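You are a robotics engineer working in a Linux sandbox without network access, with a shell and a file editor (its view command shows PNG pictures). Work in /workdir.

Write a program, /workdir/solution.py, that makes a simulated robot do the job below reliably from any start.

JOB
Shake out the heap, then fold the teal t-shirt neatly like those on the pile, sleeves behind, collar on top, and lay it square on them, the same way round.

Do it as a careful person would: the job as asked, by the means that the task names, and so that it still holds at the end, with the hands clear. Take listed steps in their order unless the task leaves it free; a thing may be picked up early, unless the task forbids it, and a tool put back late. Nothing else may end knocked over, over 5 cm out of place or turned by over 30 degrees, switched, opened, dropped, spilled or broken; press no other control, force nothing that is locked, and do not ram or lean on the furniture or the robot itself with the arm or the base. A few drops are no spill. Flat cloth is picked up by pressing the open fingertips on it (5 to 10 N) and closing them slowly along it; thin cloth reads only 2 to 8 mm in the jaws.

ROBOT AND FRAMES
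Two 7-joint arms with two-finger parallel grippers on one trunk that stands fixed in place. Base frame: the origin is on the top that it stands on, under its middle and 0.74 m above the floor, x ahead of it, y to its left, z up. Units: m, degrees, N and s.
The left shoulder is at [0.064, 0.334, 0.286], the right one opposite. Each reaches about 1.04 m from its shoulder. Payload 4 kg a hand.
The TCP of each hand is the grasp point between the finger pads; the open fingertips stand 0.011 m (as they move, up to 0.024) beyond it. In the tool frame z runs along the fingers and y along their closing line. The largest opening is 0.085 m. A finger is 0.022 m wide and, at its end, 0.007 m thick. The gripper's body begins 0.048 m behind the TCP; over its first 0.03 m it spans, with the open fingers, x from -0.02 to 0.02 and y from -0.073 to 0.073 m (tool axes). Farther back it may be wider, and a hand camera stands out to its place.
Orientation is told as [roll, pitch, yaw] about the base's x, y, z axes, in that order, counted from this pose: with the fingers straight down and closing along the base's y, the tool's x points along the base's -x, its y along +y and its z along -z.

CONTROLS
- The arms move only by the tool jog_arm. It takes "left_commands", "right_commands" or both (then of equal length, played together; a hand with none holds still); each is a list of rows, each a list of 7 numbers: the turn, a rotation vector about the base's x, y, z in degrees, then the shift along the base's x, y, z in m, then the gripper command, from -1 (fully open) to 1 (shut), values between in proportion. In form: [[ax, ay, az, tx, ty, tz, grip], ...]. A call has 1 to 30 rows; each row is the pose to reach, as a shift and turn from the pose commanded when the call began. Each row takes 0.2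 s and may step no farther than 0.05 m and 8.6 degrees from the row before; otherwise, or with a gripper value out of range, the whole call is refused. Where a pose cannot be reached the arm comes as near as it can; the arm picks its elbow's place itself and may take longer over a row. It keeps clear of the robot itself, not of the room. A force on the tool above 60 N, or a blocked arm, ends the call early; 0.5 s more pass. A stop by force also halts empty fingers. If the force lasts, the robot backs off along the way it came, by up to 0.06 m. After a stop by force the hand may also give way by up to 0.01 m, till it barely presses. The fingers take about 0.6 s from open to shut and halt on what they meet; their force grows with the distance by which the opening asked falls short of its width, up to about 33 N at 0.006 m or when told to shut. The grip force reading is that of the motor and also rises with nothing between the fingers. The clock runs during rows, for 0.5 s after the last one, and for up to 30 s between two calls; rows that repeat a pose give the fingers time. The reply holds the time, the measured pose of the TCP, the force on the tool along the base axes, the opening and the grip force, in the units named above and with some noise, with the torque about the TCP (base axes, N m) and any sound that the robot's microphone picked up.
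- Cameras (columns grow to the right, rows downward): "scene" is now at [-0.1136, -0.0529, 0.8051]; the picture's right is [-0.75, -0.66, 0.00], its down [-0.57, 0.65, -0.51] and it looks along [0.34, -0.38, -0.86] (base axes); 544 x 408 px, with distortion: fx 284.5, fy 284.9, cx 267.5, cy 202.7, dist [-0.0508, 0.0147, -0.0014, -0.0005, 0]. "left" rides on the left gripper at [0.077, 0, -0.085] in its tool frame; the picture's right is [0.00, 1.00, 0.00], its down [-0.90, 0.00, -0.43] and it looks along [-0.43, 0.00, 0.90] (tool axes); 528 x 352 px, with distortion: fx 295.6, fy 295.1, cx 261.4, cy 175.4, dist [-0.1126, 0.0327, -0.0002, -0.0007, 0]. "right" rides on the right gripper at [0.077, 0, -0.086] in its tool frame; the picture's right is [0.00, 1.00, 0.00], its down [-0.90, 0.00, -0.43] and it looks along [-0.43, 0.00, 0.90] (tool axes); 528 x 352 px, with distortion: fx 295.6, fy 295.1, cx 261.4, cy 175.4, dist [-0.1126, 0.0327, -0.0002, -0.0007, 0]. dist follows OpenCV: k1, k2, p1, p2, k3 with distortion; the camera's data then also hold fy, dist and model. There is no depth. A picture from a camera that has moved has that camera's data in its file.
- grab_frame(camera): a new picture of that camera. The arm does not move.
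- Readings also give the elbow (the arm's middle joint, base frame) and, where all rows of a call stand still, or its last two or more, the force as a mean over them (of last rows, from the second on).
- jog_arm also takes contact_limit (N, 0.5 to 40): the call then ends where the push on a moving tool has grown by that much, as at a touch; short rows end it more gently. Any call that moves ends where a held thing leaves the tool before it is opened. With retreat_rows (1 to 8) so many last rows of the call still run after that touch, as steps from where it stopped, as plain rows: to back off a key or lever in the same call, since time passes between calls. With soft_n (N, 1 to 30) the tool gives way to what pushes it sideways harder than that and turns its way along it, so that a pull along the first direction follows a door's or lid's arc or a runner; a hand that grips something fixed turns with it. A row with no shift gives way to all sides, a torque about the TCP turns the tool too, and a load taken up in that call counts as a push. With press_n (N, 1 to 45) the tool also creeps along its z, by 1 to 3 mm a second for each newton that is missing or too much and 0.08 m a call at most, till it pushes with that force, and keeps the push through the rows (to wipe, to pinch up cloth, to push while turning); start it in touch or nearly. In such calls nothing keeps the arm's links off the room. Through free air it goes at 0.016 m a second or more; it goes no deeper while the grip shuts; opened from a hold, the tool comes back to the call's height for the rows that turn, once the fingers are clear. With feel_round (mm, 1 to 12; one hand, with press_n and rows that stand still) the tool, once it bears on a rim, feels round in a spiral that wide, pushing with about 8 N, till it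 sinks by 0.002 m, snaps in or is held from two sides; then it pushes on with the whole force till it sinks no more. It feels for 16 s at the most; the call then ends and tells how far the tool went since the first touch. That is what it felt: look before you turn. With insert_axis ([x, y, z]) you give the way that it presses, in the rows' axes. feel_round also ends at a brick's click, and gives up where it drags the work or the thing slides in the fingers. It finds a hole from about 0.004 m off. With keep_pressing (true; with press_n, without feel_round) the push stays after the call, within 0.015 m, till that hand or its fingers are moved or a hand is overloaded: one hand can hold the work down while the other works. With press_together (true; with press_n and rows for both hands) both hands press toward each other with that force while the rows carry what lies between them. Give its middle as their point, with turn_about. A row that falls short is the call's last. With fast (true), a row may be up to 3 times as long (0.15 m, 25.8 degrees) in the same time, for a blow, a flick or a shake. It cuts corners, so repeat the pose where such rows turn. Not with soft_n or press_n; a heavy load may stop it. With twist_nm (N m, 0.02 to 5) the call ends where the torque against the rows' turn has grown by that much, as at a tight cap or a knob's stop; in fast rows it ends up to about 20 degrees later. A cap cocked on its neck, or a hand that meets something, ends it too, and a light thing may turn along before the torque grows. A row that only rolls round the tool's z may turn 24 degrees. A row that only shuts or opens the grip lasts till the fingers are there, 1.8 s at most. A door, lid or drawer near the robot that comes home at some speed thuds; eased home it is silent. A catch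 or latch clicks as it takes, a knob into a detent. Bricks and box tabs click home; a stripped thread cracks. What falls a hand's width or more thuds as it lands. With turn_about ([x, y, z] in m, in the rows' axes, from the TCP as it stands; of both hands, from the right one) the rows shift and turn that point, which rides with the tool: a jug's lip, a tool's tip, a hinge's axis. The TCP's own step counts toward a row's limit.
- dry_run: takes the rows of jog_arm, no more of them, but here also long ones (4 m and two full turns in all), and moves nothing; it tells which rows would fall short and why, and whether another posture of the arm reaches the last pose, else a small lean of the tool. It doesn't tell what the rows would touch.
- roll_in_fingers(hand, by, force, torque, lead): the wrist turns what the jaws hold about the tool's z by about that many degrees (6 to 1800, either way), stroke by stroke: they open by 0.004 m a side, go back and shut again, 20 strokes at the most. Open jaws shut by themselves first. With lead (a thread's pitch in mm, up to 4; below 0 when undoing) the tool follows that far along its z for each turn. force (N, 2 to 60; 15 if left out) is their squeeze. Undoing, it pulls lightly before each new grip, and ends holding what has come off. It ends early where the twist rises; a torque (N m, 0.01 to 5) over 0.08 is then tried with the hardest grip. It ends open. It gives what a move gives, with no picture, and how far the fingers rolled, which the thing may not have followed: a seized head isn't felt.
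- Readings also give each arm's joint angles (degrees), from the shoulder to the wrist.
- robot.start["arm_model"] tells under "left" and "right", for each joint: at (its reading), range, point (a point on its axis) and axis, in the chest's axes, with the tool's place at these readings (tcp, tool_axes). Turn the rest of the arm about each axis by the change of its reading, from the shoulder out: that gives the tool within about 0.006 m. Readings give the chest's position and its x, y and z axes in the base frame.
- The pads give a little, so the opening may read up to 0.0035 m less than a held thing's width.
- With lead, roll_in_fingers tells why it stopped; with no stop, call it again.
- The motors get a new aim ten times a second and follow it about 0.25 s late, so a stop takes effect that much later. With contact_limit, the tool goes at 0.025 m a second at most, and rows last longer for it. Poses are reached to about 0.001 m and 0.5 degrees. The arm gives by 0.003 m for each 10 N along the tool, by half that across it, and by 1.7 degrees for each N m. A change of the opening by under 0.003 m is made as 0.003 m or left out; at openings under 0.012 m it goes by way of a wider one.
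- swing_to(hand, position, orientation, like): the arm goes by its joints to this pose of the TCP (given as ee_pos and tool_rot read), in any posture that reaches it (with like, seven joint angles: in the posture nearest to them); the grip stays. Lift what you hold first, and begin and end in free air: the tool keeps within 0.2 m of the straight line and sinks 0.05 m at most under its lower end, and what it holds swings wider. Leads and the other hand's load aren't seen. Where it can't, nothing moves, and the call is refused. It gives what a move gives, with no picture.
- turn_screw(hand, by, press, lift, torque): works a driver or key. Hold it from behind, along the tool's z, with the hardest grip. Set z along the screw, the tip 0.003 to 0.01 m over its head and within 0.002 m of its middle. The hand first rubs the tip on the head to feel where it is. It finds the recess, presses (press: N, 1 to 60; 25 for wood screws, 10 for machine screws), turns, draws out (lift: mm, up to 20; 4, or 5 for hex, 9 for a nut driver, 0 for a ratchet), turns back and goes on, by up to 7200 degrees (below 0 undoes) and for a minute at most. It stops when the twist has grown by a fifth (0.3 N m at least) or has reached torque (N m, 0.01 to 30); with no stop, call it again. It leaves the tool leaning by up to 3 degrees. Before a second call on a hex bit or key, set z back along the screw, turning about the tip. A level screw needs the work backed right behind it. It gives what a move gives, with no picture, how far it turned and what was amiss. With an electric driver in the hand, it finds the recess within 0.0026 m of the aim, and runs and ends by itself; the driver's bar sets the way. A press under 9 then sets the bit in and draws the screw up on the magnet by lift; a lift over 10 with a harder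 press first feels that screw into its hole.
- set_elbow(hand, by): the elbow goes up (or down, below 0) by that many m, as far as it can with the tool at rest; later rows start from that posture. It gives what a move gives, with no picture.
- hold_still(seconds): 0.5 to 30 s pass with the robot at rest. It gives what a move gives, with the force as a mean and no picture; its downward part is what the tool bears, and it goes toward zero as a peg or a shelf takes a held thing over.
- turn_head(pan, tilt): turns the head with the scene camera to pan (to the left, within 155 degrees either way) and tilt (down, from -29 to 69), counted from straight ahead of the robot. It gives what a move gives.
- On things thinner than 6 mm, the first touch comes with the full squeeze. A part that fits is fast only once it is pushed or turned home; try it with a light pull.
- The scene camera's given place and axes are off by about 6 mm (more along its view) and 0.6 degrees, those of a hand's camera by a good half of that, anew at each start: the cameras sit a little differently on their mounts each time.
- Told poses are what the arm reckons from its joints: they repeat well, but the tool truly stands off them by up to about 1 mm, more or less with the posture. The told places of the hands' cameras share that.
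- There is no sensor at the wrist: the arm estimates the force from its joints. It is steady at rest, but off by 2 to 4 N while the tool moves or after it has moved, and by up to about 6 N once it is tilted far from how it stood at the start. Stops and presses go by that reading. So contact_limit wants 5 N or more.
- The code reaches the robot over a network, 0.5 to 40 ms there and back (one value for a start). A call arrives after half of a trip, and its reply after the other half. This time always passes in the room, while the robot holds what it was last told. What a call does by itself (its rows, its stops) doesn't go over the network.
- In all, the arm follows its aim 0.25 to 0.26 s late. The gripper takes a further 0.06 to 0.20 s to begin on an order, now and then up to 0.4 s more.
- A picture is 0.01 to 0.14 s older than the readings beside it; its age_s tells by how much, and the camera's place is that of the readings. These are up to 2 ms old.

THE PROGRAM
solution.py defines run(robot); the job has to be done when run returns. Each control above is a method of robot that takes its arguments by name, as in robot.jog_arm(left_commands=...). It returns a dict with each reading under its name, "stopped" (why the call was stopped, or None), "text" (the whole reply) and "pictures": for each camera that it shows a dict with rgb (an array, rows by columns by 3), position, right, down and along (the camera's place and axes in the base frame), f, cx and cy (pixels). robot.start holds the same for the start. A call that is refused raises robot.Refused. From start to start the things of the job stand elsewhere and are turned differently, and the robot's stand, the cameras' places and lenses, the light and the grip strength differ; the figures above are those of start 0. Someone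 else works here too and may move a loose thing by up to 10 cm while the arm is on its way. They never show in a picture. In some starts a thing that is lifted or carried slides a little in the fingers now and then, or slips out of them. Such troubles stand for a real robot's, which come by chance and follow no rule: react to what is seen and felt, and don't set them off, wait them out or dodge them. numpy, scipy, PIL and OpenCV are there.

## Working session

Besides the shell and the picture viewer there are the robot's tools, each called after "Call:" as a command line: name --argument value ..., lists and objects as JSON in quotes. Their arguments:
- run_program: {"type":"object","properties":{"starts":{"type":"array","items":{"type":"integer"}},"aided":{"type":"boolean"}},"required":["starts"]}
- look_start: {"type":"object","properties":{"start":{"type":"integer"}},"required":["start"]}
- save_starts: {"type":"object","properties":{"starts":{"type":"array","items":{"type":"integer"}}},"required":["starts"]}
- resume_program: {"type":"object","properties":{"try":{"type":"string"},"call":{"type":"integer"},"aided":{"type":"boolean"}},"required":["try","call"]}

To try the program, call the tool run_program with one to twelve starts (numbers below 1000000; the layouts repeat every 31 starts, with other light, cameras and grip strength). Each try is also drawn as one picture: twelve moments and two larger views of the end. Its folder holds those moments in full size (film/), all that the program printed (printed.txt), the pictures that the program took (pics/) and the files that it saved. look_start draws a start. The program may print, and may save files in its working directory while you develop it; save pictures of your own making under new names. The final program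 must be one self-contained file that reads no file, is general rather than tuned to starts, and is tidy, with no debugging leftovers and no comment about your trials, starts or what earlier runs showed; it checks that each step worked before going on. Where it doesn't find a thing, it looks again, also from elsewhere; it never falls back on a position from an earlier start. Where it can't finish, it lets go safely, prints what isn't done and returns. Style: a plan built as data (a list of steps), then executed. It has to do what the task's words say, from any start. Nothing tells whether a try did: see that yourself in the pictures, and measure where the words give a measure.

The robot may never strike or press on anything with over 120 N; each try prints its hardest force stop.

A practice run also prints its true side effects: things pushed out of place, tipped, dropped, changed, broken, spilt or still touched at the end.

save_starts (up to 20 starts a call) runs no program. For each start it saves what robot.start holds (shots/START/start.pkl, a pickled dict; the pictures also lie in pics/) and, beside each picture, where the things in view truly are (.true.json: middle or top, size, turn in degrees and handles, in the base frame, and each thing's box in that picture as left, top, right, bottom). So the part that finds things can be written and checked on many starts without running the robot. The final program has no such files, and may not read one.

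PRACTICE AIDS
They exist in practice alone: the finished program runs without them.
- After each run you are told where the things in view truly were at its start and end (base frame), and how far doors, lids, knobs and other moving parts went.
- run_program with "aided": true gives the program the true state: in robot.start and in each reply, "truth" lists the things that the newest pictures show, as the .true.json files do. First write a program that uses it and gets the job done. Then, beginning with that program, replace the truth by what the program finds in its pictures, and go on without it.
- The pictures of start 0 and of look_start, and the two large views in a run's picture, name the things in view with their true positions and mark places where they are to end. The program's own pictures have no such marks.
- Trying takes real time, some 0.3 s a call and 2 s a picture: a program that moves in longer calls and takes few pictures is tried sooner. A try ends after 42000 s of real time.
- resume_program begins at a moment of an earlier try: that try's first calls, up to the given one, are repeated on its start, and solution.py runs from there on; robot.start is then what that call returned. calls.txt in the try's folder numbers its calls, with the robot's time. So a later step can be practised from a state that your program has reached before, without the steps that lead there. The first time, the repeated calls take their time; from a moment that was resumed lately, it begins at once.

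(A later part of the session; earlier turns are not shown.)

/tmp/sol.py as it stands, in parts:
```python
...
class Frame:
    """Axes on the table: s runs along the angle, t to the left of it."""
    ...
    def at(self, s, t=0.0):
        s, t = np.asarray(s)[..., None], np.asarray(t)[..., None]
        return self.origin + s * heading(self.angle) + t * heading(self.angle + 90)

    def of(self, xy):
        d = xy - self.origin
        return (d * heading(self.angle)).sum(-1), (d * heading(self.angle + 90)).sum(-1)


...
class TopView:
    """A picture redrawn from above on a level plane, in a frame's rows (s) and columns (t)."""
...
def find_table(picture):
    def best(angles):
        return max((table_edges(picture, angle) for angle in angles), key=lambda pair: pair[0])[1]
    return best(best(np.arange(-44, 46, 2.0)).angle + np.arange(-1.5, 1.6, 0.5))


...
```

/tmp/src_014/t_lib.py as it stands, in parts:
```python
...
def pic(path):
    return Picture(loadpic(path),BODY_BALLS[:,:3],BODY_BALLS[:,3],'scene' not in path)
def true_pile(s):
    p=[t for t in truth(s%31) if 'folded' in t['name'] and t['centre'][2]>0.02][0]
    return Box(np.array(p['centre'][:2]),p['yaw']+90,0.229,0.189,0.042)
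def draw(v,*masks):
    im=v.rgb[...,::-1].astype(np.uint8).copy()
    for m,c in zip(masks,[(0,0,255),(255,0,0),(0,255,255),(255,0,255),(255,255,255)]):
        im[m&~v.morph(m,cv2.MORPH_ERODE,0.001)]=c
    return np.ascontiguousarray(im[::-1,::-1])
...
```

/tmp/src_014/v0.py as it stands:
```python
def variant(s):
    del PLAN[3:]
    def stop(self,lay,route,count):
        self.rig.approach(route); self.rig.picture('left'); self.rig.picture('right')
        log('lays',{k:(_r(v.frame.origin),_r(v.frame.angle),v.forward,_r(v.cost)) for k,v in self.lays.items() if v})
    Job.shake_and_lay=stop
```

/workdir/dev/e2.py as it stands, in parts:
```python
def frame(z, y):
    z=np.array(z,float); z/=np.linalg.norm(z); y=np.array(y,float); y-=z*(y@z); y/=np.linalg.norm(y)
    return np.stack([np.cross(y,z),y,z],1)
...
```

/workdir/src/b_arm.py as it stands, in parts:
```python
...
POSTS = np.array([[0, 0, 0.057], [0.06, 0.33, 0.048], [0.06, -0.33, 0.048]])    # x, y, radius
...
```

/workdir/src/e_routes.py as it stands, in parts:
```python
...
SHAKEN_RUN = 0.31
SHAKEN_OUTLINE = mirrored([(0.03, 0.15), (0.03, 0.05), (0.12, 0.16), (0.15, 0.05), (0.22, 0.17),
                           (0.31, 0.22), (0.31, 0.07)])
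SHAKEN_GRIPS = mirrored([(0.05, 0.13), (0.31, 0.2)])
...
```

```bash
cd /workdir/src && cat f_steps.py g_plan.py z_dev.py build.sh
```

```text
# ---------------------------------------------------------------- the steps

STRETCH_FORCE = 5.0
SHAKE = [(0.1, -0.03), (-0.01, 0.005)] * 2 + [(0.0, 0.0)] * 3       # out and up, row by row
MOVED = 0.1
PRINT_AREA = 0.002                          # this much of the print shows that the front is up


def ring(middle, radius):
    return middle + radius * heading(np.arange(0, 360, 30))


def bounds(points, margin):
    """Points round a cloud of points, a margin out from it."""
    ways = heading(np.arange(0, 360, 30))
    return points[(points @ ways.T).argmax(0)] + margin * ways


class Job:
    """What is known of the scene, and the steps that the plan is made of."""

    def __init__(self, robot):
        self.rig = Rig(robot)
        self.table = self.pile = None
        self.around = None          # points round the shirt, as last seen or laid
        self.lays = {}              # where to lay it, by purpose
        self.view = None            # the newest view from above
        self.laid = None            # the frame along which the shirt was last laid
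        self.flat = None            # the shirt's own frame, once it lies flat
        self.outline = None         # its edge, but for what the pile confuses
        self.length, self.drape = SHIRT_LENGTH, 0.0

    # ---- looking

    def look(self, points, angle=0.0, height=CLOTH_HEIGHT, shun=None):
        hand = self.rig.stand_over(points, shun)
        middle = (points.min(0) + points.max(0)) / 2
        self.view = TopView(self.rig.picture(hand), Frame(middle, angle), height)
        return self.view, hand

    def survey(self):
        """Find the table and all teal cloth with the head's camera; gives points round the cloth."""
        rig = self.rig
        pan, tilt = rig.state['head pan, tilt']
        for turn in (None, 0, 50, -50, 100, -100):
            if turn is not None:
                rig.travel({hand: rig.rests(hand)[-1] for hand in HANDS})
                rig.call('turn_head', pan=float(np.clip(pan + turn, -150, 150)), tilt=tilt)
            picture = rig.picture('scene')
            view = TopView(picture, Frame(np.zeros(2), 0.0), 0.02, half=1.0, cell=0.005)
            cloth = np.any([np.zeros_like(view.clear)] + view.pieces(view.teal), 0)
            if view.area(cloth) > 0.025 and norm(np.ptp(view.xy[cloth], axis=0)) > 0.3:
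                self.table = self.table or find_table(picture)
                return bounds(view.xy[cloth], 0.04)
        raise Trouble("I can't see the heap and the pile")

    def pile_in(self, view, near):
        """The filled outline and the print of the printed, oblong thing nearest to a place."""
        found = [(norm(view.xy[whole].mean(0) - near), whole, whole & view.printed)
                 for whole in view.garments()
                 if view.area(whole & view.printed) > PRINT_AREA and view.area(whole) < 0.075]
        if not found:
            raise Trouble("I can't make out the pile", 'find')
        return min(found, key=lambda thing: thing[0])[1:]

    def measure_pile(self, near):
        """Find the pile's edges from above, and its height from how its print shifts."""
        rig = self.rig
        view, hand = self.look(ring(near, 0.19), height=0.04)
        whole, printed = self.pile_in(view, near)
        if self.pile is None:
            goals = {each: rig.pose(each) for each in HANDS}
            across = lifted(heading(goals[hand][3] + 90), 0.0)
            shifted = [goals[hand] + np.r_[way * across, 0, 0, 0] for way in (0.11, -0.11)]
            goals[hand] = min(shifted, key=lambda pose: Arm(hand, pose).strain() + Arm(hand, pose).crowding(
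                Arm(other_hand(hand), goals[other_hand(hand)]).balls))
            rig.travel(goals)
            top = level_of(view.picture, rig.picture(hand), view.xy[view.morph(printed, cv2.MORPH_DILATE, 0.008)])
        else:
            top = self.pile.top
        view = TopView(view.picture, view.frame, 0.7 * top)
        whole, printed = self.pile_in(view, near)
        to_collar = view.xy[whole].mean(0) - view.xy[printed].mean(0)
        self.pile = rig.pile = replace(fit_box(view.outline(whole), bearing(to_collar), 20), top=top)
        self.lays.clear()

    def shirt_in(self, view):
        """The loose shirt's cells, print included, and those of its print."""
        pile = view.covered_by(self.pile, 0.012)
        parts = [part for part in view.pieces(view.cloth) if view.area(part & ~pile) > 0.004]
        if not parts:
            raise Trouble("I can't see the shirt", 'find')
        return parts[0], parts[0] & view.printed

    def look_at_shirt(self, angle=0.0, height=CLOTH_HEIGHT):
        """A view of the whole shirt, taken anew from elsewhere if some of it is hidden."""
        shun = None
        for _ in range(3):
            view, hand = self.look(self.around, angle, height, shun)
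            shirt, printed = self.shirt_in(view)
            loose = shirt & ~view.covered_by(self.pile, 0.012)
            self.around = bounds(view.xy[loose], 0.03)
            rim = view.morph(loose, cv2.MORPH_DILATE, 0.006) & ~view.morph(shirt, cv2.MORPH_DILATE, 0.002)
            if (~view.clear[rim]).mean() < 0.15:
                break
            shun = hand if shun is None else None
        outline = view.outline(shirt)
        self.outline = outline[~view.sample(view.covered_by(self.pile, 0.018), outline)]
        return view, shirt, printed

    def out(self, side, station):
        """How far the flat shirt's edge lies from its axis."""
        s, t = self.flat.of(self.outline)
        return farthest(side * t, s, station)

    def centre(self, stations):
        """Set the shirt's frame at its collar, midway between its sides."""
        for _ in range(2):
            self.flat = Frame(self.flat.at(self.flat.of(self.outline)[0].min()), self.flat.angle)
            middles = np.array([(self.out(1, s) - self.out(-1, s)) / 2 for s in stations])
            s, t = stations[np.isfinite(middles)], middles[np.isfinite(middles)]
            if len(s) < 2:
                raise Trouble("I can't make out the shirt's sides", 'shake')
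            slope = np.mean((s - s.mean()) * t) / (s.var() + 0.001)
            self.flat = Frame(self.flat.at(0.0, t.mean() - slope * s.mean()),
                              self.flat.angle + np.degrees(np.arctan(slope)))

    def far_end(self, places, least, otherwise):
        """Where the shirt ends along its axis, at some places across it."""
        s, t = self.flat.of(self.outline)
        ends = np.array([farthest(s - least, t, place) + least for place in places])
        return np.nanmin(ends) if np.isfinite(ends).any() else otherwise

    def shift_under(self, hand, xy):
        """By about how much the cloth round a point lies otherwise than in the last view."""
        then = self.view
        now = TopView(self.rig.picture(hand), Frame(xy, 0.0), then.height, half=0.1)
        seen = now.clear & then.sample(then.clear & ~then.covered_by(self.pile, 0.02), now.xy)
        differ = (now.teal != then.sample(then.teal, now.xy)) & seen & ~now.covered_by(self.pile, 0.02)
        return 2 * now.cell * ndimage.distance_transform_edt(differ)[norm(now.xy - xy) < 0.04].max()

    def free_corners(self, view, shirt):
        beside = ~view.covered_by(self.pile, 0.02)
        return [corner for corner in corners(view.outline(shirt)) if view.sample(beside, corner.point)]

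    # ---- handling

    def lay_for(self, purpose):
        if purpose not in self.lays:
            self.lays[purpose] = (plan_shaken_lay(self.table, self.pile) if purpose == 'shaken' else
                                  plan_flat_lay(self.table, self.pile, purpose == 'forward'))
        return self.lays[purpose]

    def hold(self):
        """The middle between the hands, the way that they face and their distance."""
        left, right = (self.rig.pose(hand)[:3] for hand in HANDS)
        return np.array([*(left + right) / 2, bearing(left - right) - 90, norm(left - right)])

    def route_on(self, keys):
        """A route that goes on from where the hands are, with the cameras on the same sides."""
        for hand, track in keys.items():
            pose = self.rig.pose(hand)
            turn = 180 * round((pose[3] - track[0].yaw) / 180)
            here = Key(pose[:3], pose[3], lean=pose[4:], freedom='fixed')
            keys[hand] = [here] + [replace(key, yaw=key.yaw + turn) for key in track]
        return solve(keys, self.pile, turns=(0,))

    def stretch(self, most):
        """Draw the hands apart till the cloth is taut; gives the hold."""
        hold = self.hold()
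        self.rig.play(self.rig.rows(self.route_on(hold_keys([[*hold[:4], most]])), 1),
                      contact_limit=STRETCH_FORCE)
        if not all(self.rig.holds(hand) for hand in HANDS):
            raise Trouble('the shirt slipped out as it was drawn taut')
        return self.hold()

    def shake(self, hold, slack):
        rows, frame = {}, Frame(np.zeros(2), hold[3])
        way = np.sign(frame.of(EASIEST - hold[:2])[0]) or 1.0
        for hand, inward in zip(HANDS, (-slack / 2, slack / 2)):
            moves = [lifted(frame.at(way * out, inward), up) for out, up in SHAKE]
            rows[hand] = np.r_[self.rig.pose(hand), 0] + np.pad(moves, ((0, 0), (0, 4)))
        self.rig.arrive(rows, fast=True)

    def grasp(self, route, firm=True):
        """Go over a route's pinches, see that the cloth is still there and take it."""
        self.rig.approach(route)
        for hand, keys in route.keys.items():
            if self.shift_under(hand, keys[1].point[:2]) > MOVED:
                raise Trouble('the shirt has been moved', 'find')
        self.rig.pinch(route, firm)

    def shake_and_lay(self, lay, route, lift_count):
        """Pick the shirt up by two points, draw it taut, shake it and lay it down."""
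        rig = self.rig
        self.grasp(route)
        self.laid = lay.frame
        self.around = bounds(lay.frame.at(*FLAT_OUTLINE.T * [[lay.run / SHIRT_LENGTH], [1]]), 0.04)
        rig.follow(route, 2, lift_count)
        rig.raise_elbows()
        hold = self.stretch(lay.width + 0.1)
        self.shake(hold, 0.012)
        lay = replace(lay, width=hold[4] - 0.008)
        rig.follow(self.route_on(lay.lay_keys(self.pile, hold[3])), 1)
        return hold[4]

    def run_tracks(self, tracks, firm=True):
        route = solve_either(tracks, self.pile)
        self.grasp(route, firm)
        self.rig.follow(route, 2)

    def let_go(self):
        """Put down what the hands hold, open them and raise them clear of the cloth."""
        rig = self.rig
        holding = [hand for hand in HANDS if rig.holds(hand)]
        keys = {}
        for hand in HANDS:
            pose = rig.pose(hand)
            here = Key(pose[:3], pose[3], max(rig.gap[hand], 0.035), pose[4:])
            keys[hand] = [replace(here, point=lifted(pose[:2], max(pose[2], HOVER)))] * 4
            if hand in holding:
                low = replace(here, point=lifted(pose[:2], min(pose[2], 0.1)), gap=0.0)
                keys[hand] = [low] + release_keys(low, 0.035)
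        rig.play(rig.rows(self.route_on(keys), 1))
        if holding:
            self.around = ring(np.mean([rig.pose(hand)[:2] for hand in holding], 0), 0.3)

    # ---- steps

    def get_ready(self):
        self.rig.travel({hand: self.rig.rests(hand)[2] for hand in HANDS})

    def find(self):
        cloth = self.survey()
        view, _ = self.look(cloth, height=0.03)
        whole, _ = self.pile_in(view, self.pile.origin if self.pile else view.frame.origin)
        self.measure_pile(view.xy[whole].mean(0))
        self.around = bounds(view.xy[self.shirt_in(view)[0] & ~view.covered_by(self.pile, 0.025)], 0.04)
        for purpose in ('shaken', 'forward'):
            self.lay_for(purpose)

    def shake_out(self):
        view, shirt, _ = self.look_at_shirt()
        lay = self.lay_for('shaken')
        pairs = sorted(itertools.combinations(self.free_corners(view, shirt), 2),
                       key=lambda pair: -norm(pair[0].point - pair[1].point))
        grips = np.array([corner.point + Tune.tip_inset * corner.inward for corner in pairs[0]])
        route, count = min((lay.route(order, self.pile, PINCH_GAP, 60) for order in (grips, grips[::-1])),
                           key=lambda option: option[0].cost)
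        self.shake_and_lay(lay, route, count)

    def spread(self):
        view, shirt, printed = self.look_at_shirt(self.laid.angle)
        s, t = self.laid.of(self.outline)
        low = s < s.min() + 0.12
        hem = np.array([self.outline[low][np.argmax(side * t[low] - 1.3 * s[low])] for side in (1, -1)])
        if not 0.25 < norm(hem[0] - hem[1]) < 0.35:
            raise Trouble("the hem doesn't lie out straight", 'shake')
        across = unit(hem[0] - hem[1])
        inward = heading(bearing(across) - 90)
        grips = hem + Tune.hem_inset * inward + np.outer([-0.022, 0.022], across)
        front = inward if view.area(printed) > PRINT_AREA else -inward
        options, homes = [], np.array([SHOULDER[hand][:2] for hand in HANDS])
        for order in sorted((grips, grips[::-1]), key=lambda order: (norm(order - homes) ** 2).sum()):
            forward = heading(bearing(order[0] - order[1]) - 90) @ front > 0
            if options and options[0][0] < 2 * TOO_HARD:
                break
            lay = self.lay_for('forward' if forward else 'backward')
            if lay:
                route, count = lay.route(order, self.pile, Tune.hem_gap, 20)
                options.append((route.cost + lay.cost, lay, route, count))
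        _, lay, route, count = min(options, key=lambda option: option[0])
        self.shake_and_lay(lay, route, count)
        self.flat, self.laid = lay.frame, Frame(lay.frame.at(lay.run), lay.frame.angle + 180)

    def measure_flat(self):
        view, shirt, printed = self.look_at_shirt(self.flat.angle)
        self.centre(np.r_[0.012, 0.02, np.arange(0.23, 0.39, 0.02)])
        self.length = np.mean([self.far_end([t], 0.3, 0.0) for t in (0.125, -0.125)])
        widths = np.array([self.out(1, s) + self.out(-1, s) for s in (0.06, 0.12, 0.25, 0.3, 0.36)])
        if self.length < 0.38 or (widths < [0.22, 0.31, 0.26, 0.26, 0.25]).any():
            raise Trouble("the shirt doesn't lie flat", 'spread')
        if view.area(printed & ~view.covered_by(self.pile, 0.0)) > PRINT_AREA:
            raise Trouble('the shirt lies face up', 'spread')
        self.drape = 0.02 if self.pile.outside(self.flat.at(0.33)) < 0 else 0.0

    def fold_side(self, side):
        s, t = self.flat.of(self.outline)
        hem_at = s[np.argmax(np.where(side * t > 0.1, s + side * t, -1))] - 0.018
        edges = [(station, self.out(side, station)) for station in (SLEEVE_AT, hem_at)]
        width = self.pile.width
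        creases = np.array([width / 2, width / 2 - self.drape / 2])
        if side < 0:
            opposite = np.array([self.out(1, SLEEVE_AT), self.out(1, hem_at - 0.02)])
            creases = np.where(np.abs(opposite - width / 2) < 0.035, width - opposite, creases - [0, 0.008])
        self.run_tracks(side_tracks(self.flat, side, edges, creases, self.pile), firm=False)
        self.look_at_shirt(self.flat.angle)

    def fold_half(self):
        self.centre(np.arange(0.05, 0.39, 0.02))
        width = np.nanmedian([self.out(1, s) + self.out(-1, s) for s in (0.08, 0.3, 0.34, 0.38)])
        hems = [self.far_end(side * np.array([0.05, 0.065]), 0.3, self.length) for side in (1, -1)]
        self.run_tracks(half_tracks(self.flat, hems, width, self.pile, self.drape))
        self.around = ring(self.flat.at(0.1), 0.17)

    def lay_on_pile(self):
        self.look_at_shirt(self.flat.angle, 0.018)
        self.centre(np.arange(0.05, 0.19, 0.02))
        length = self.far_end([-0.02, 0.02], 0.14, Tune.half_at - self.drape / 2)
        folded = Box(self.flat.at(length / 2), self.flat.angle + 180, length, self.pile.width)
        self.run_tracks(carry_tracks(folded, False, self.pile))

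    def check(self):
        self.look(ring(self.pile.origin, 0.17), self.pile.angle, self.pile.top + 0.02)


# ---------------------------------------------------------------- the plan

@dataclass
class Step:
    name: str
    aim: str
    action: object
    fallback: str       # the step to go back to, unless the trouble names another
    arguments: tuple = ()


PLAN = [
    Step('ready', 'bring the arms into their working posture', Job.get_ready, 'find'),
    Step('find', 'find the heap and the pile', Job.find, 'find'),
    Step('shake', 'shake out the heap', Job.shake_out, 'shake'),
    Step('spread', 'lay the shirt out face down', Job.spread, 'shake'),
    Step('measure', 'see that it lies flat', Job.measure_flat, 'spread'),
    Step('left side', 'fold one side and its sleeve onto the back', Job.fold_side, 'measure', (1,)),
    Step('right side', 'fold the other side onto the back', Job.fold_side, 'right side', (-1,)),
    Step('half', 'fold it in half, collar on top', Job.fold_half, 'half'),
    Step('stack', 'lay it square on the pile', Job.lay_on_pile, 'stack'),
    Step('check', 'see that it lies square on the pile', Job.check, 'check'),
]
MOST_SETBACKS = 2


def run(robot):
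    job, names = Job(robot), [step.name for step in PLAN]
    index = setbacks = 0
    while index < len(PLAN):
        step = PLAN[index]
        try:
            step.action(job, *step.arguments)
            index += 1
        except Trouble as trouble:
            job.let_go()
            setbacks += 1
            if setbacks > MOST_SETBACKS:
                print(f'Giving up, as {trouble}. Not done:', '; '.join(s.aim for s in PLAN[index:]))
                return
            index = names.index(trouble.then or step.fallback)

# ================================================================ DEV
import time, traceback
_LOG=open('log.txt','w',buffering=1); _T0=time.time(); _JOB=[None]; _N=[0]; _STEP=['']
def _r(x):
    if isinstance(x,np.ndarray): return np.round(x,3).tolist()
    if isinstance(x,(float,np.floating)): return round(float(x),3)
    return x
def log(*a):
    t=_JOB[0].rig.state['time_s'] if _JOB[0] else 0
    print('%6.1f %5.0f'%(t,time.time()-_T0),*[_r(x) for x in a],file=_LOG)
def _hands(rig):
    return ' '.join('%s w%.4f g%.0f z%.3f F%s'%(h[0],rig.state[h+'_width'],rig.state[h+'_gripper_force'],rig.state[h+'_ee_pos'][2],rig.state[h+'_contact_force']) for h in HANDS)
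_call=Rig.call
def _call2(self,name,**a):
    try: out=_call(self,name,**a)
    except Trouble as e: log('   REFUSED',name,a.get('hand'),_r(np.array(a.get('position',0))),str(e)[:260]); raise
    if out.get('stopped'): log('   STOP',name,out['stopped'][:120])
    for l in out.get('text','').split('\n'):
        if name!='set_elbow' and 'out of reach' in l or 'sound' in l or 'heard' in l or 'short' in l: log('   NOTE',l[:200])
    if name=='set_elbow' or name=='swing_to' and self.elbow_drift(a['hand'])>0.03: log('  ',name,a['hand'],self.elbow_drift(a['hand']),self.state[a['hand']+'_joint angles'])
    if name=='jog_arm':
        for h in HANDS:
            e=norm(Arm(h,self.pose(h)).elbow-self.state[h+'_elbow'])
            if e>0.13 and h+'_commands' in a: log('   elbow off',h,e,'twist',round(float(Arm(h,self.pose(h)).twist)),self.state[h+'_joint angles'])
    if name=='grab_frame' and self.state.get(a['camera']+'_ee_pos',[0,0,1])[2]>0.22:
        for t in out.get('truth') or []:
            if t['name']=='teal t-shirt': log('   truth own',t['own_corners'],'neck',t['neck'],'top',t['top_z'],'open',t['lies_open'],*(['corners',t['corners']] if _STEP[0] in ('stack','check') else []))
    return out
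Rig.call=_call2
def _after(cls,name,f):
    g=getattr(cls,name)
    def w(self,*a,**k):
        out=g(self,*a,**k); f(self,out,*a,**k); return out
    setattr(cls,name,w)
_after(Rig,'work_fingers',lambda s,o,*a,**k:log('   fingers',_hands(s)))
_after(Job,'stretch',lambda s,o,*a:log('   taut',o[4],_hands(s.rig)))
_after(Job,'measure_pile',lambda s,o,*a:log('   pile',s.pile.origin,s.pile.angle,s.pile.length,s.pile.width,s.pile.top))
_app=Rig.approach
def _app2(self,route):
    log('   route %.1f'%route.cost,*['%s at %s yaw %.0f lean %.0f/%.0f'%(h[0],_r(p[1,:2]),p[1,3],norm(p[1,4:]),norm(p[:,4:]).max()) for h,p in route.poses.items()])
    if _JOB[0] is not None and getattr(_JOB[0],'_view',None) is not None:
        v,name=_JOB[0]._view; im=cv2.imread(name)
        if im is not None:
            for h,p in route.poses.items():
                def px(xy): return tuple(int(round((v.ticks[-1]-c)/v.cell)) for c in v.frame.of(xy)[::-1])
                d=0.022*heading(p[1,3]+90); cv2.line(im,px(p[1,:2]-d),px(p[1,:2]+d),(0,0,255) if h=='left' else (255,0,255),1)
                cv2.circle(im,px(p[1,:2]),2,(0,0,255),-1)
            cv2.imwrite(name,im)
    return _app(self,route)
Rig.approach=_app2
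def _saved(job,out,*a,**k):
    v=out[0]; _N[0]+=1; name='v%02d_%s.png'%(_N[0],_STEP[0].replace(' ',''))
    im=v.rgb[...,::-1].astype(np.uint8).copy(); im[~v.clear]//=2
    if job.pile is not None: im[(np.abs(job.pile.outside(v.xy))<0.001)&(np.indices(im.shape[:2]).sum(0)%6<2)]=(0,255,255)
    cv2.imwrite(name,im[::-1,::-1]); job._view=(v,name); log('   look',name,out[1],'eye',v.picture.position)
_after(Job,'look',_saved)
def _widths(job,*a,**k):
    s,t=job.flat.of(job.outline)
    log('   outline s',s.min(),s.max(),'len',job.length,' '.join('%.2f:%.0f/%.0f'%(st,-1000*job.out(-1,st),1000*job.out(1,st)) for st in (0.03,0.06,0.12,0.18,0.24,0.3,0.36,0.4)))
_after(Job,'fold_side',_widths); _after(Job,'centre',_widths)
_after(Job,'shift_under',lambda s,o,*a:log('   shift',a[0],o))
for _s in PLAN:
    def _mk(st):
        def act(job,*a):
            _JOB[0]=job; _STEP[0]=st.name; log('STEP',st.name)
            try: return getattr(job,name)(*a)
            except Trouble as e: log('TROUBLE',e,'->',e.then,_hands(job.rig)); raise
            except Exception: log(traceback.format_exc()); raise
        name=st.action.__name__; return act
    _s.action=_mk(_s)
_IDS=@IDS@
def which(robot):
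    v=np.array(robot.start['left_ee_pos']+robot.start['right_ee_pos'])
    return min(_IDS,key=lambda s:np.abs(np.array(_IDS[s])-v).sum())
_run=run
def run(robot):
    if 'variant' in globals(): variant(which(robot))
    _run(robot); log('END')
def _aim(job,*a,**k):
    log('   lays',{k:(_r(v.frame.origin),_r(v.frame.angle),v.forward,_r(v.cost)) for k,v in job.lays.items() if v})
_after(Job,'find',_aim)
#!/bin/bash
# build.sh            -> clean solution.py ; build.sh dev [variant.py] -> with logging
cd /workdir/src
cat a_head.py b_arm.py c_robot.py d_vision.py e_routes.py f_steps.py g_plan.py > /tmp/sol.py
if [ "$1" = dev ]; then
python3 - "$2" <<'P'
import sys
ids=open('/workdir/dev/ids.py').read().split('\n')[0][4:]
open('/tmp/sol.py','a').write(open('z_dev.py').read().replace('@IDS@',ids)+(open(sys.argv[1]).read() if sys.argv[1] else ''))
P
fi
cp /tmp/sol.py ../solution.py; python3 -m py_compile ../solution.py && wc -l ../solution.py; rm -rf ../__pycache__
```

```bash
cd /workdir/src && python3 - <<'P'
import re
s=open('e_routes.py').read()
s=s.replace("""(0.15, 0.05), (0.22, 0.17),
                           (0.31, 0.22), (0.31, 0.07)])""","""(0.15, 0.05), (0.22, 0.17),
                           (0.23, 0.045), (0.31, 0.22), (0.31, 0.13), (0.31, 0.045)])""")
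open('e_routes.py','w').write(s)
P
./build.sh dev v0.py && cat t_mock.py && cat /tmp/pl.py && cp /tmp/pl.py /workdir/dev/pl.py; OMP_NUM_THREADS=1 OPENBLAS_NUM_THREADS=1 python3 t_mock.py 2>&1 | tail -50
```

```text
1441 ../solution.py
"""python3 t_mock.py starts... : runs ../solution.py (dev build) on a kinematic mock"""
import sys,os,time,pickle,glob,json; sys.path.insert(0,'/workdir/dev')
from common import truth,load,loadpic
import numpy as np, cv2
SRC=open('/workdir/solution.py').read()
TAB=pickle.load(open('/workdir/dev/tables.pkl','rb'))
HEAP=np.array([(0.13,0),(0.11,0.05),(0.085,0.055),(0.06,0.08),(0.02,0.065),(-0.04,0.06),(-0.08,0.045),(-0.07,0.015),(-0.12,0.005),(-0.095,-0.075),(-0.075,-0.07),(-0.05,-0.087),(0.03,-0.095),(0.08,-0.075)])
def half(p): return np.array(list(p)+[(s,-t) for s,t in p[::-1]])
FLAT=half([(0.008,0),(0,0.055),(0.02,0.095),(0.06,0.16),(0.11,0.22),(0.18,0.2),(0.19,0.16),(0.415,0.16)])
SHAKEN=half([(0.03,0),(0.03,0.16),(0.22,0.165),(0.27,0.21),(0.33,0.21),(0.28,0.08),(0.24,0)])
DOTS=[((0.0,0),(230,225,50)),((0.02,-0.034),(40,170,90)),((0.06,-0.034),(45,125,220)),((0.08,0),(140,80,200)),((0.06,0.034),(200,60,65)),((0.02,0.034),(240,130,70))]
def terms(G,a,pile):
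    g=type('g',(),G)
    body=g.gap_between(a.balls[...,:-1,:],g.ARM_RADII[:-1],g.BODY_BALLS[:,:3],g.BODY_BALLS[:,3])
    own=(g.norm(a.balls[...,:7,:]-a.shoulder)-g.ARM_RADII[:7]-0.07).min(-1)
    low=(a.balls[...,2:6,2]-g.ARM_RADII[2:6]).min(-1)
    return 'span %.2f bend %.0f twist %.0f rad %.2f body %.3f own %.3f low %.3f'%(a.span,a.bend,a.twist,a.radius,body,own,low)
def mock(s):
    os.makedirs(f'/tmp/mock/{s}',exist_ok=True); os.chdir(f'/tmp/mock/{s}')
    for f in glob.glob('*.png'): os.remove(f)
    G={}; exec(SRC,G); g=type('g',(),G); Frame,R=G['Frame'],G['Rotation']
    tr=truth(s); p=[t for t in tr if 'folded' in t['name'] and t['centre'][2]>0.02][0]
    pile=G['Box'](np.array(p['centre'][:2]),p['yaw']+90,0.222,0.184,0.04)
    oc=np.array([t for t in tr if t['name']=='teal t-shirt'][0]['own_corners'])[:,:2]
    W=dict(frame=Frame(oc[2:].mean(0),G['bearing'](oc[3]-oc[2])),poly=HEAP,dots=None,taut=0.41)
    class Refused(Exception): pass
    class Rob:
        def __init__(self):
            self.start=load(s); self.st={k:v for k,v in self.start.items() if k!='pictures'}; self.t=0; self.cpu=time.process_time()
        def axes(self,h): return R.from_euler('xyz',self.st[h+'_tool_rot'],degrees=True).as_matrix()*[-1,1,-1]
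        def put(self,h,pos,ax):
            st=self.st; st[h+'_ee_pos']=list(map(float,pos)); st[h+'_tool_rot']=R.from_matrix(ax*[-1,1,-1]).as_euler('xyz',degrees=True).tolist()
            lean=np.degrees(np.arccos(np.clip(-ax[2,2],-1,1)))*G['unit'](-ax[:2,2]); pose=np.r_[pos,0,lean]
            x,y,_=ax[:,0]@G['tool_axes'](pose); pose[3]=-np.degrees(np.arctan2(y,x)); a=G['Arm'](h,pose)
            st[h+'_elbow']=a.elbow.tolist(); st[h+'_joint angles']=[0,10,0,90,0,80,float(a.twist)*(-1 if h=='left' else 1)]
            return a
        def out(self,dt,stopped=None,**k):
            self.t+=dt+time.process_time()-self.cpu; self.st['time_s']=self.t; o=dict(self.st,stopped=stopped,text='',**k); self.cpu=time.process_time(); return o
        def swing_to(self,hand,position,orientation,like):
            a=self.put(hand,position,R.from_euler('xyz',orientation,degrees=True).as_matrix()*[-1,1,-1]); return self.out(5)
        def set_elbow(self,**k): return self.out(2)
        def turn_head(self,**k): return self.out(1)
        def hold_still(self,seconds): return self.out(seconds)
        def jog_arm(self,fast=False,press_n=None,contact_limit=None,**k):
            c={h[:-9]:np.array(v) for h,v in k.items() if h.endswith('_commands')}; n=len(next(iter(c.values()))); m=3 if fast else 1; stopped=None
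            base={h:(np.array(self.st[h+'_ee_pos']),self.axes(h)) for h in c}
            for h,rows in c.items():
                if len(rows)!=n or n>30: raise Refused('count')
                r=np.vstack([np.zeros(7),rows]); q=R.from_rotvec(r[:,:3],degrees=True)
                if np.linalg.norm(np.diff(r[:,3:6],axis=0),axis=1).max()>0.05*m or np.degrees((q[1:]*q[:-1].inv()).magnitude()).max()>8.6*m: raise Refused('step too far')
            worst=0
            for i in range(n):
                A={h:self.put(h,base[h][0]+c[h][i,3:6],R.from_rotvec(c[h][i,:3],degrees=True).as_matrix()@base[h][1]) if h in c else self.put(h,np.array(self.st[h+'_ee_pos']),self.axes(h)) for h in ('left','right')}
                v=[float(A[h].strain(pile)) for h in A]+[float(A['left'].crowding(A['right'].balls))]
                if max(v)>worst: worst=max(v); why=np.round(v,1).tolist(),i,n,G['_STEP'][0],terms(G,A['left' if v[0]>v[1] else 'right'],pile)
                if contact_limit and len(c)==2 and np.linalg.norm(np.subtract(self.st['left_ee_pos'],self.st['right_ee_pos']))>W['taut']-0.035: stopped='force'; break
            if worst>4: G['log']('   MOCK strain l,r,crowd',why)
            for h in c:
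                gap=(1-c[h][-1,6])*0.0425; self.st[h+'_width']=max(gap,0.004); self.st[h+'_gripper_force']=30 if gap<1e-4 else 0
            return self.out(0.2*n+0.5+(2 if press_n or contact_limit else 0),stopped)
        def grab_frame(self,camera):
            if camera=='scene': return self.out(0,pictures=self.start['pictures'])
            t=time.process_time()
            d=dict(self.start['pictures'][camera]); ax=self.axes(camera); ca=ax@G['HAND_CAMERA_AXES']; ca/=np.linalg.norm(ca,axis=0)
            d.update(position=np.array(self.st[camera+'_ee_pos'])+ax@G['HAND_CAMERA'],right=ca[:,0],down=ca[:,1],along=ca[:,2])
            im=np.zeros_like(d['rgb']); im[:]=(190,155,105); d['rgb']=im; P=G['Picture'](d,np.zeros((0,3)),[],False)
            def poly(xy,z,col):
                xy=np.vstack([np.linspace(a,b,12) for a,b in zip(xy,np.roll(xy,-1,0))]); px=P.pixels(G['lifted'](xy,z)); px=px[px[:,0]>-9000]
                if len(px)>2: cv2.fillPoly(im,[np.round(px*16).astype(np.int32)],col,cv2.LINE_AA,4)
            def dots(f,z):
                for (a,b),col in DOTS: poly(G['ring'](f.at(a,b),0.018),z,col)
            poly(pile.at(*(np.array([(1,1),(1,-1),(-1,-1),(-1,1)])*[0.111,0.092]).T),0.03,(65,170,170)); dots(Frame(pile.at(-0.015),pile.angle+180),0.04)
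            xy=W['frame'].at(*W['poly'].T); z=W.get('z',0.008)
            poly(xy,z,(65,170,170))
            if W['dots']: dots(W['dots'],z)
            self.cpu+=time.process_time()-t
            return self.out(0,pictures={camera:d})
    Rob.Refused=Refused
    J=G['Job']; sal=J.shake_and_lay
    def sal2(self,lay,*a,**k):
        W['taut']=lay.width+0.01; o=sal(self,lay,*a,**k); W.update(frame=lay.frame if lay.run<0.35 else Frame(lay.frame.at(0.035),lay.frame.angle),poly=SHAKEN if lay.run<0.35 else FLAT,dots=None)
        if lay.run<0.35 and ((self.rig_first_left_is_3)!=lay.forward): W['dots']=Frame(lay.frame.at(0.2),lay.frame.angle+180)
        return o
    J.shake_and_lay=sal2
    pin=G['Rig'].pinch
    def pin2(self,route,*a,**k):
        job=G['_JOB'][0]; step=G['_STEP'][0]
        if os.environ.get('KEYS')==step:
            for h,ps in route.poses.items():
                for q in ps: a_=G['Arm'](h,q); G['log']('   MOCK key',h[0],np.round(q[:3],2).tolist(),np.round(q[3:]).tolist(),round(float(a_.strain(pile)),1),terms(G,a_,pile))
        if step=='shake': job.rig_first_left_is_3=bool(np.linalg.norm(route.poses['left'][1,:2]-oc[3])<0.06)
        if 'side' in step:
            k_=1 if 'left' in step else -1; q=W['poly'].copy(); q[:,1]=k_*np.minimum(k_*q[:,1],0.092); W['poly']=q
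        if step=='half':
            f=W['frame']; W.update(frame=Frame(f.at(0.103),f.angle),poly=np.array([(1,1),(1,-1),(-1,-1),(-1,1)])*[0.103,0.092],dots=None,z=0.02)
        if step=='stack': W.update(frame=pile,dots=Frame(pile.at(-0.015),pile.angle+180),z=0.06)
        return pin(self,route,*a,**k)
    G['Rig'].pinch=pin2
    try: G['run'](Rob())
    except Exception as e:
        import traceback; G['log']('CRASH',traceback.format_exc())
    return s
if __name__=='__main__':
    from multiprocessing import Pool
    cv2.setNumThreads(1)
    L=[int(a) for a in sys.argv[1:]] or list(range(31))
    for s in Pool(2).imap(mock,L):
        lines=open(f'/tmp/mock/{s}/log.txt').read().split('\n')
        print(s,'t',lines[-2].split()[0] if lines[-2].split() else '','routes',' '.join(l.split()[3] for l in lines if ' route ' in l),*['\n     '+l[15:190] for l in lines if 'TROUBLE' in l or 'MOCK' in l or 'Error' in l])
exec(open('/workdir/src/t_lib.py').read())
import sys
from multiprocessing import Pool
def one(s):
    p=pic(f'/workdir/shots/{s}/pics/000_scene.png')
    v=TopView(p,Frame(np.array([0.3,0.0]),0.0),0.0,half=0.56,cell=0.0035)
    im=draw(v)
    def px(xy): return tuple(int(round((v.ticks[-1]-c)/v.cell)) for c in v.frame.of(np.array(xy))[::-1])
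    T=find_table(p); P=replace(true_pile(s),length=0.222,width=0.186)
    def poly(f,pts,col):
        r=pts[0::2]; l=pts[1::2]; cv2.polylines(im,[np.array([px(f.at(*q)) for q in list(r)+list(l[::-1])])],True,col,1)
    a=plan_shaken_lay(T,P); b=plan_flat_lay(T,P,True); c=plan_flat_lay(T,P,False)
    poly(a.frame,mirrored([(0.03,0.155),(0.22,0.17),(0.31,0.22)]),(0,0,255))
    poly(b.frame,FLAT_OUTLINE[:16],(255,0,0))
    if c and c.cost<40: poly(c.frame,FLAT_OUTLINE[:16],(0,255,255))
    cv2.putText(im,'%d %s%.0f f%.0f b%.0f'%(s,'F' if a.forward else 'B',a.cost,b.cost,c.cost if c else -1),(5,20),0,0.6,(0,0,255),2); return im
L=[int(a) for a in sys.argv[1:]]
cv2.setNumThreads(1)
ims=Pool(2).map(one,L); ims+=[0*ims[0]]*(-len(ims)%5)
cv2.imwrite('/workdir/pics/v.png',np.vstack([np.hstack(ims[i:i+5]) for i in range(0,len(ims),5)]))
6 t 244.6 routes 16.8 59.1 0.2 0.2 10.1 0.0 
      MOCK strain l,r,crowd ([0.0, 2.7, 21.1], 0, 1, 'spread', 'span 0.49 bend 38 twist -153 rad 0.46 body 0.054 own 0.349 low 0.199') 
      MOCK strain l,r,crowd ([0.0, 2.7, 21.1], 0, 1, 'spread', 'span 0.49 bend 38 twist -153 rad 0.46 body 0.054 own 0.349 low 0.199') 
      MOCK strain l,r,crowd ([0.0, 2.7, 10.1], 0, 4, 'spread', 'span 0.48 bend 33 twist -153 rad 0.46 body 0.053 own 0.354 low 0.164') 
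      MOCK strain l,r,crowd ([0.0, 0.1, 130.4], 15, 18, 'spread', 'span 0.52 bend 61 twist -124 rad 0.45 body 0.056 own 0.328 low 0.282')
7 t 244.5 routes 3.6 3.8 0.0 0.0 11.8 0.5
8 t 251.4 routes 6.9 5.5 0.0 0.0 12.4 0.4
9 t 244.6 routes 0.8 6.1 0.0 0.1 13.7 0.5
10 t 246.5 routes 6.9 4.8 0.4 0.4 12.3 0.4
11 t 249.0 routes 8.5 68.8 0.1 1.6 33.6 0.0 
      MOCK strain l,r,crowd ([0.0, 7.5, 0.0], 0, 7, 'shake', 'span 0.35 bend 93 twist 40 rad 0.14 body 0.056 own 0.034 low 0.338') 
      MOCK strain l,r,crowd ([0.5, 0.0, 8.0], 0, 1, 'spread', 'span 0.70 bend 84 twist 93 rad 0.67 body 0.039 own 0.543 low 0.202') 
      MOCK strain l,r,crowd ([0.5, 0.0, 8.0], 0, 1, 'spread', 'span 0.70 bend 84 twist 93 rad 0.67 body 0.039 own 0.543 low 0.202') 
      MOCK strain l,r,crowd ([0.0, 78.6, 0.0], 14, 20, 'spread', 'span 0.45 bend 82 twist -172 rad 0.08 body 0.053 own 0.127 low 0.467') 
      MOCK strain l,r,crowd ([0.1, 28.8, 0.0], 0, 7, 'spread', 'span 0.44 bend 104 twist 113 rad 0.10 body 0.054 own 0.118 low 0.461') 
      MOCK strain l,r,crowd ([0.0, 317.9, 0.0], 21, 22, 'spread', 'span 0.19 bend 49 twist 126 rad 0.07 body -0.021 own -0.030 low 0.204') 
      MOCK strain l,r,crowd ([0.0, 365.9, 0.0], 0, 22, 'spread', 'span 0.18 bend 33 twist 162 rad 0.04 body -0.024 own -0.026 low 0.199') 
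      MOCK strain l,r,crowd ([0.3, 15.3, 0.3], 18, 24, 'half', 'span 0.28 bend 15 twist -24 rad 0.27 body 0.005 own 0.175 low 0.073')
12 t 242.0 routes 8.0 6.0 0.0 1.8 6.7 1.3
13 t 245.6 routes 0.8 5.8 0.1 1.1 7.2 1.2
14 t 250.9 routes 3.9 3.0 0.8 0.6 10.7 3.7 
      MOCK strain l,r,crowd ([1.2, 5.3, 0.0], 3, 4, 'half', 'span 0.28 bend 5 twist -154 rad 0.27 body 0.053 own 0.173 low 0.062') 
      MOCK strain l,r,crowd ([1.2, 5.3, 0.0], 0, 4, 'half', 'span 0.28 bend 5 twist -154 rad 0.27 body 0.053 own 0.173 low 0.062')
15 t 247.2 routes 13.6 0.8 0.0 0.0 9.8 0.7
16 t 292.1 routes 19.3 142.5 9.5 1.8 0.5 0.1 13.1 0.0 
     OUBLE the cloth lies where the hands cannot get at it -> None l w0.0850 g0 z0.455 F[0.0, 0.0, 0.0] r w0.0300 g0 z0.270 F[0.0, 0.0, 0.0] 
      MOCK strain l,r,crowd ([0.0, 23.5, 0.0], 23, 27, 'shake', 'span 0.25 bend 41 twist 2 rad 0.24 body 0.020 own 0.106 low 0.092') 
      MOCK strain l,r,crowd ([0.0, 4.7, 0.4], 21, 26, 'half', 'span 0.42 bend 49 twist -40 rad 0.41 body 0.010 own 0.263 low 0.101')
17 t 247.0 routes 5.6 5.0 0.1 2.3 6.8 1.4
18 t 292.9 routes 16.1 89.9 5.2 1.5 0.5 0.3 13.0 0.0 
     OUBLE the cloth lies where the hands cannot get at it -> None l w0.0300 g0 z0.270 F[0.0, 0.0, 0.0] r w0.0850 g0 z0.455 F[0.0, 0.0, 0.0]
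19 t 252.1 routes 4.7 0.8 0.0 0.0 10.0 2.3 
      MOCK strain l,r,crowd ([0.0, 16.2, 0.0], 26, 29, 'stack', 'span 0.38 bend 95 twist -4 rad 0.21 body 0.058 own 0.017 low 0.346')
20 t 244.2 routes 0.5 5.5 0.0 0.0 12.5 0.5
21 t 242.9 routes 11.6 15.8 0.3 1.0 10.6 0.0 
      MOCK strain l,r,crowd ([0.8, 0.2, 10.6], 1, 4, 'spread', 'span 0.71 bend 93 twist -34 rad 0.70 body 0.033 own 0.540 low 0.130') 
      MOCK strain l,r,crowd ([0.0, 0.0, 119.1], 14, 18, 'spread', 'span 0.50 bend 65 twist -116 rad 0.42 body 0.057 own 0.287 low 0.277')
22 t 245.4 routes 1.3 5.2 0.2 2.1 6.8 1.4
23 t 245.2 routes 4.5 5.4 0.0 0.2 11.7 0.5
24 t 245.1 routes 3.8 3.7 0.0 0.0 12.3 0.5
25 t 244.1 routes 3.4 4.6 0.2 0.2 11.5 0.4
26 t 294.8 routes 9.0 85.7 3.6 2.0 0.1 0.3 15.3 0.0 
      MOCK strain l,r,crowd ([1.0, 9.6, 0.0], 2, 4, 'shake', 'span 0.42 bend 42 twist -24 rad 0.41 body 0.008 own 0.276 low 0.096') 
      MOCK strain l,r,crowd ([0.8, 11.0, 0.0], 0, 12, 'shake', 'span 0.41 bend 41 twist -24 rad 0.40 body 0.007 own 0.273 low 0.101') 
     OUBLE the cloth lies where the hands cannot get at it -> None l w0.0850 g0 z0.455 F[0.0, 0.0, 0.0] r w0.0300 g0 z0.270 F[0.0, 0.0, 0.0]
27 t 240.3 routes 7.4 4.5 0.0 0.0 11.1 0.5
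28 t 245.9 routes 9.9 3.6 0.1 0.3 11.5 0.6
29 t 244.8 routes 1.8 1.8 0.0 0.3 11.8 3.3 
      MOCK strain l,r,crowd ([0.0, 12.7, 0.0], 24, 29, 'stack', 'span 0.37 bend 92 twist -15 rad 0.18 body 0.057 own 0.021 low 0.338')
30 t 232.6 routes 5.4 2.6 2.2 2.5 7.8 0.2
```

```bash
cd /workdir/src && cat t_lib.py && cat > /tmp/bv.py <<'P'
exec(open('/workdir/src/t_lib.py').read())
ims=[]
for s in (3,16):
    p=pic(f'/workdir/shots/{s}/pics/000_scene.png')
    v=TopView(p,Frame(np.array([0.0,0.0]),0.0),0.0,half=0.9,cell=0.0025)
    im=draw(v)
    def px(xy): return tuple(int(round((v.ticks[-1]-c)/v.cell)) for c in v.frame.of(np.array(xy))[::-1])
    T=find_table(p)
    cv2.polylines(im,[np.array([px(T.at(a*T.length/2,b*T.width/2)) for a,b in ((1,1),(1,-1),(-1,-1),(-1,1))])],True,(0,0,255),1)
    for x,y,r in POSTS: cv2.circle(im,px((x,y)),int(r/v.cell),(0,255,255),1)
    for k in np.arange(-0.8,0.81,0.2):
        cv2.line(im,px((k,-0.02)),px((k,0.02)),(255,0,0),1); cv2.line(im,px((-0.02,k)),px((0.02,k)),(255,0,0),1)
    print(T, true_pile(s)); ims.append(im)
cv2.imwrite('/workdir/pics/v.png',np.hstack(ims))
P
python3 /tmp/bv.py; ls ../runs | tail -3; ls ../runs/*014*start1 | head -30
```

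```text
import sys,time,pickle,glob,json; sys.path.insert(0,'/workdir/dev')
from common import truth,loadpic,load
exec(''.join(open('/workdir/src/'+f).read() for f in ('a_head.py','b_arm.py','c_robot.py','d_vision.py','e_routes.py','f_steps.py','g_plan.py')))
def pic(path):
    return Picture(loadpic(path),BODY_BALLS[:,:3],BODY_BALLS[:,3],'scene' not in path)
def true_pile(s):
    p=[t for t in truth(s%31) if 'folded' in t['name'] and t['centre'][2]>0.02][0]
    return Box(np.array(p['centre'][:2]),p['yaw']+90,0.229,0.189,0.042)
def draw(v,*masks):
    im=v.rgb[...,::-1].astype(np.uint8).copy()
    for m,c in zip(masks,[(0,0,255),(255,0,0),(0,255,255),(255,0,255),(255,255,255)]):
        im[m&~v.morph(m,cv2.MORPH_ERODE,0.001)]=c
    return np.ascontiguousarray(im[::-1,::-1])
from mont import mont
Box(origin=array([0.05647383, 0.01109985]), angle=np.float64(-44.5), length=np.float64(0.794999999999983), width=np.float64(0.6349999999999687), top=0.0) Box(origin=array([ 0.32, -0.06]), angle=-36.0, length=0.229, width=0.189, top=0.042)
Box(origin=array([ 0.10606602, -0.02474874]), angle=np.float64(-45.0), length=np.float64(0.7849999999999833), width=np.float64(0.6549999999999683), top=0.0) Box(origin=array([ 0.372, -0.097]), angle=-52.0, length=0.229, width=0.189, top=0.042)
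014_start4
014_start5
014_start7
calls.txt
film
film.png
log.txt
pics
printed.txt
solution.py
v01_find.png
v02_find.png
v03_shake.png
v04_spread.png
v05_measure.png
v06_measure.png
v07_leftside.png
v08_rightside.png
v09_stack.png
v10_stack.png
v11_stack.png
```

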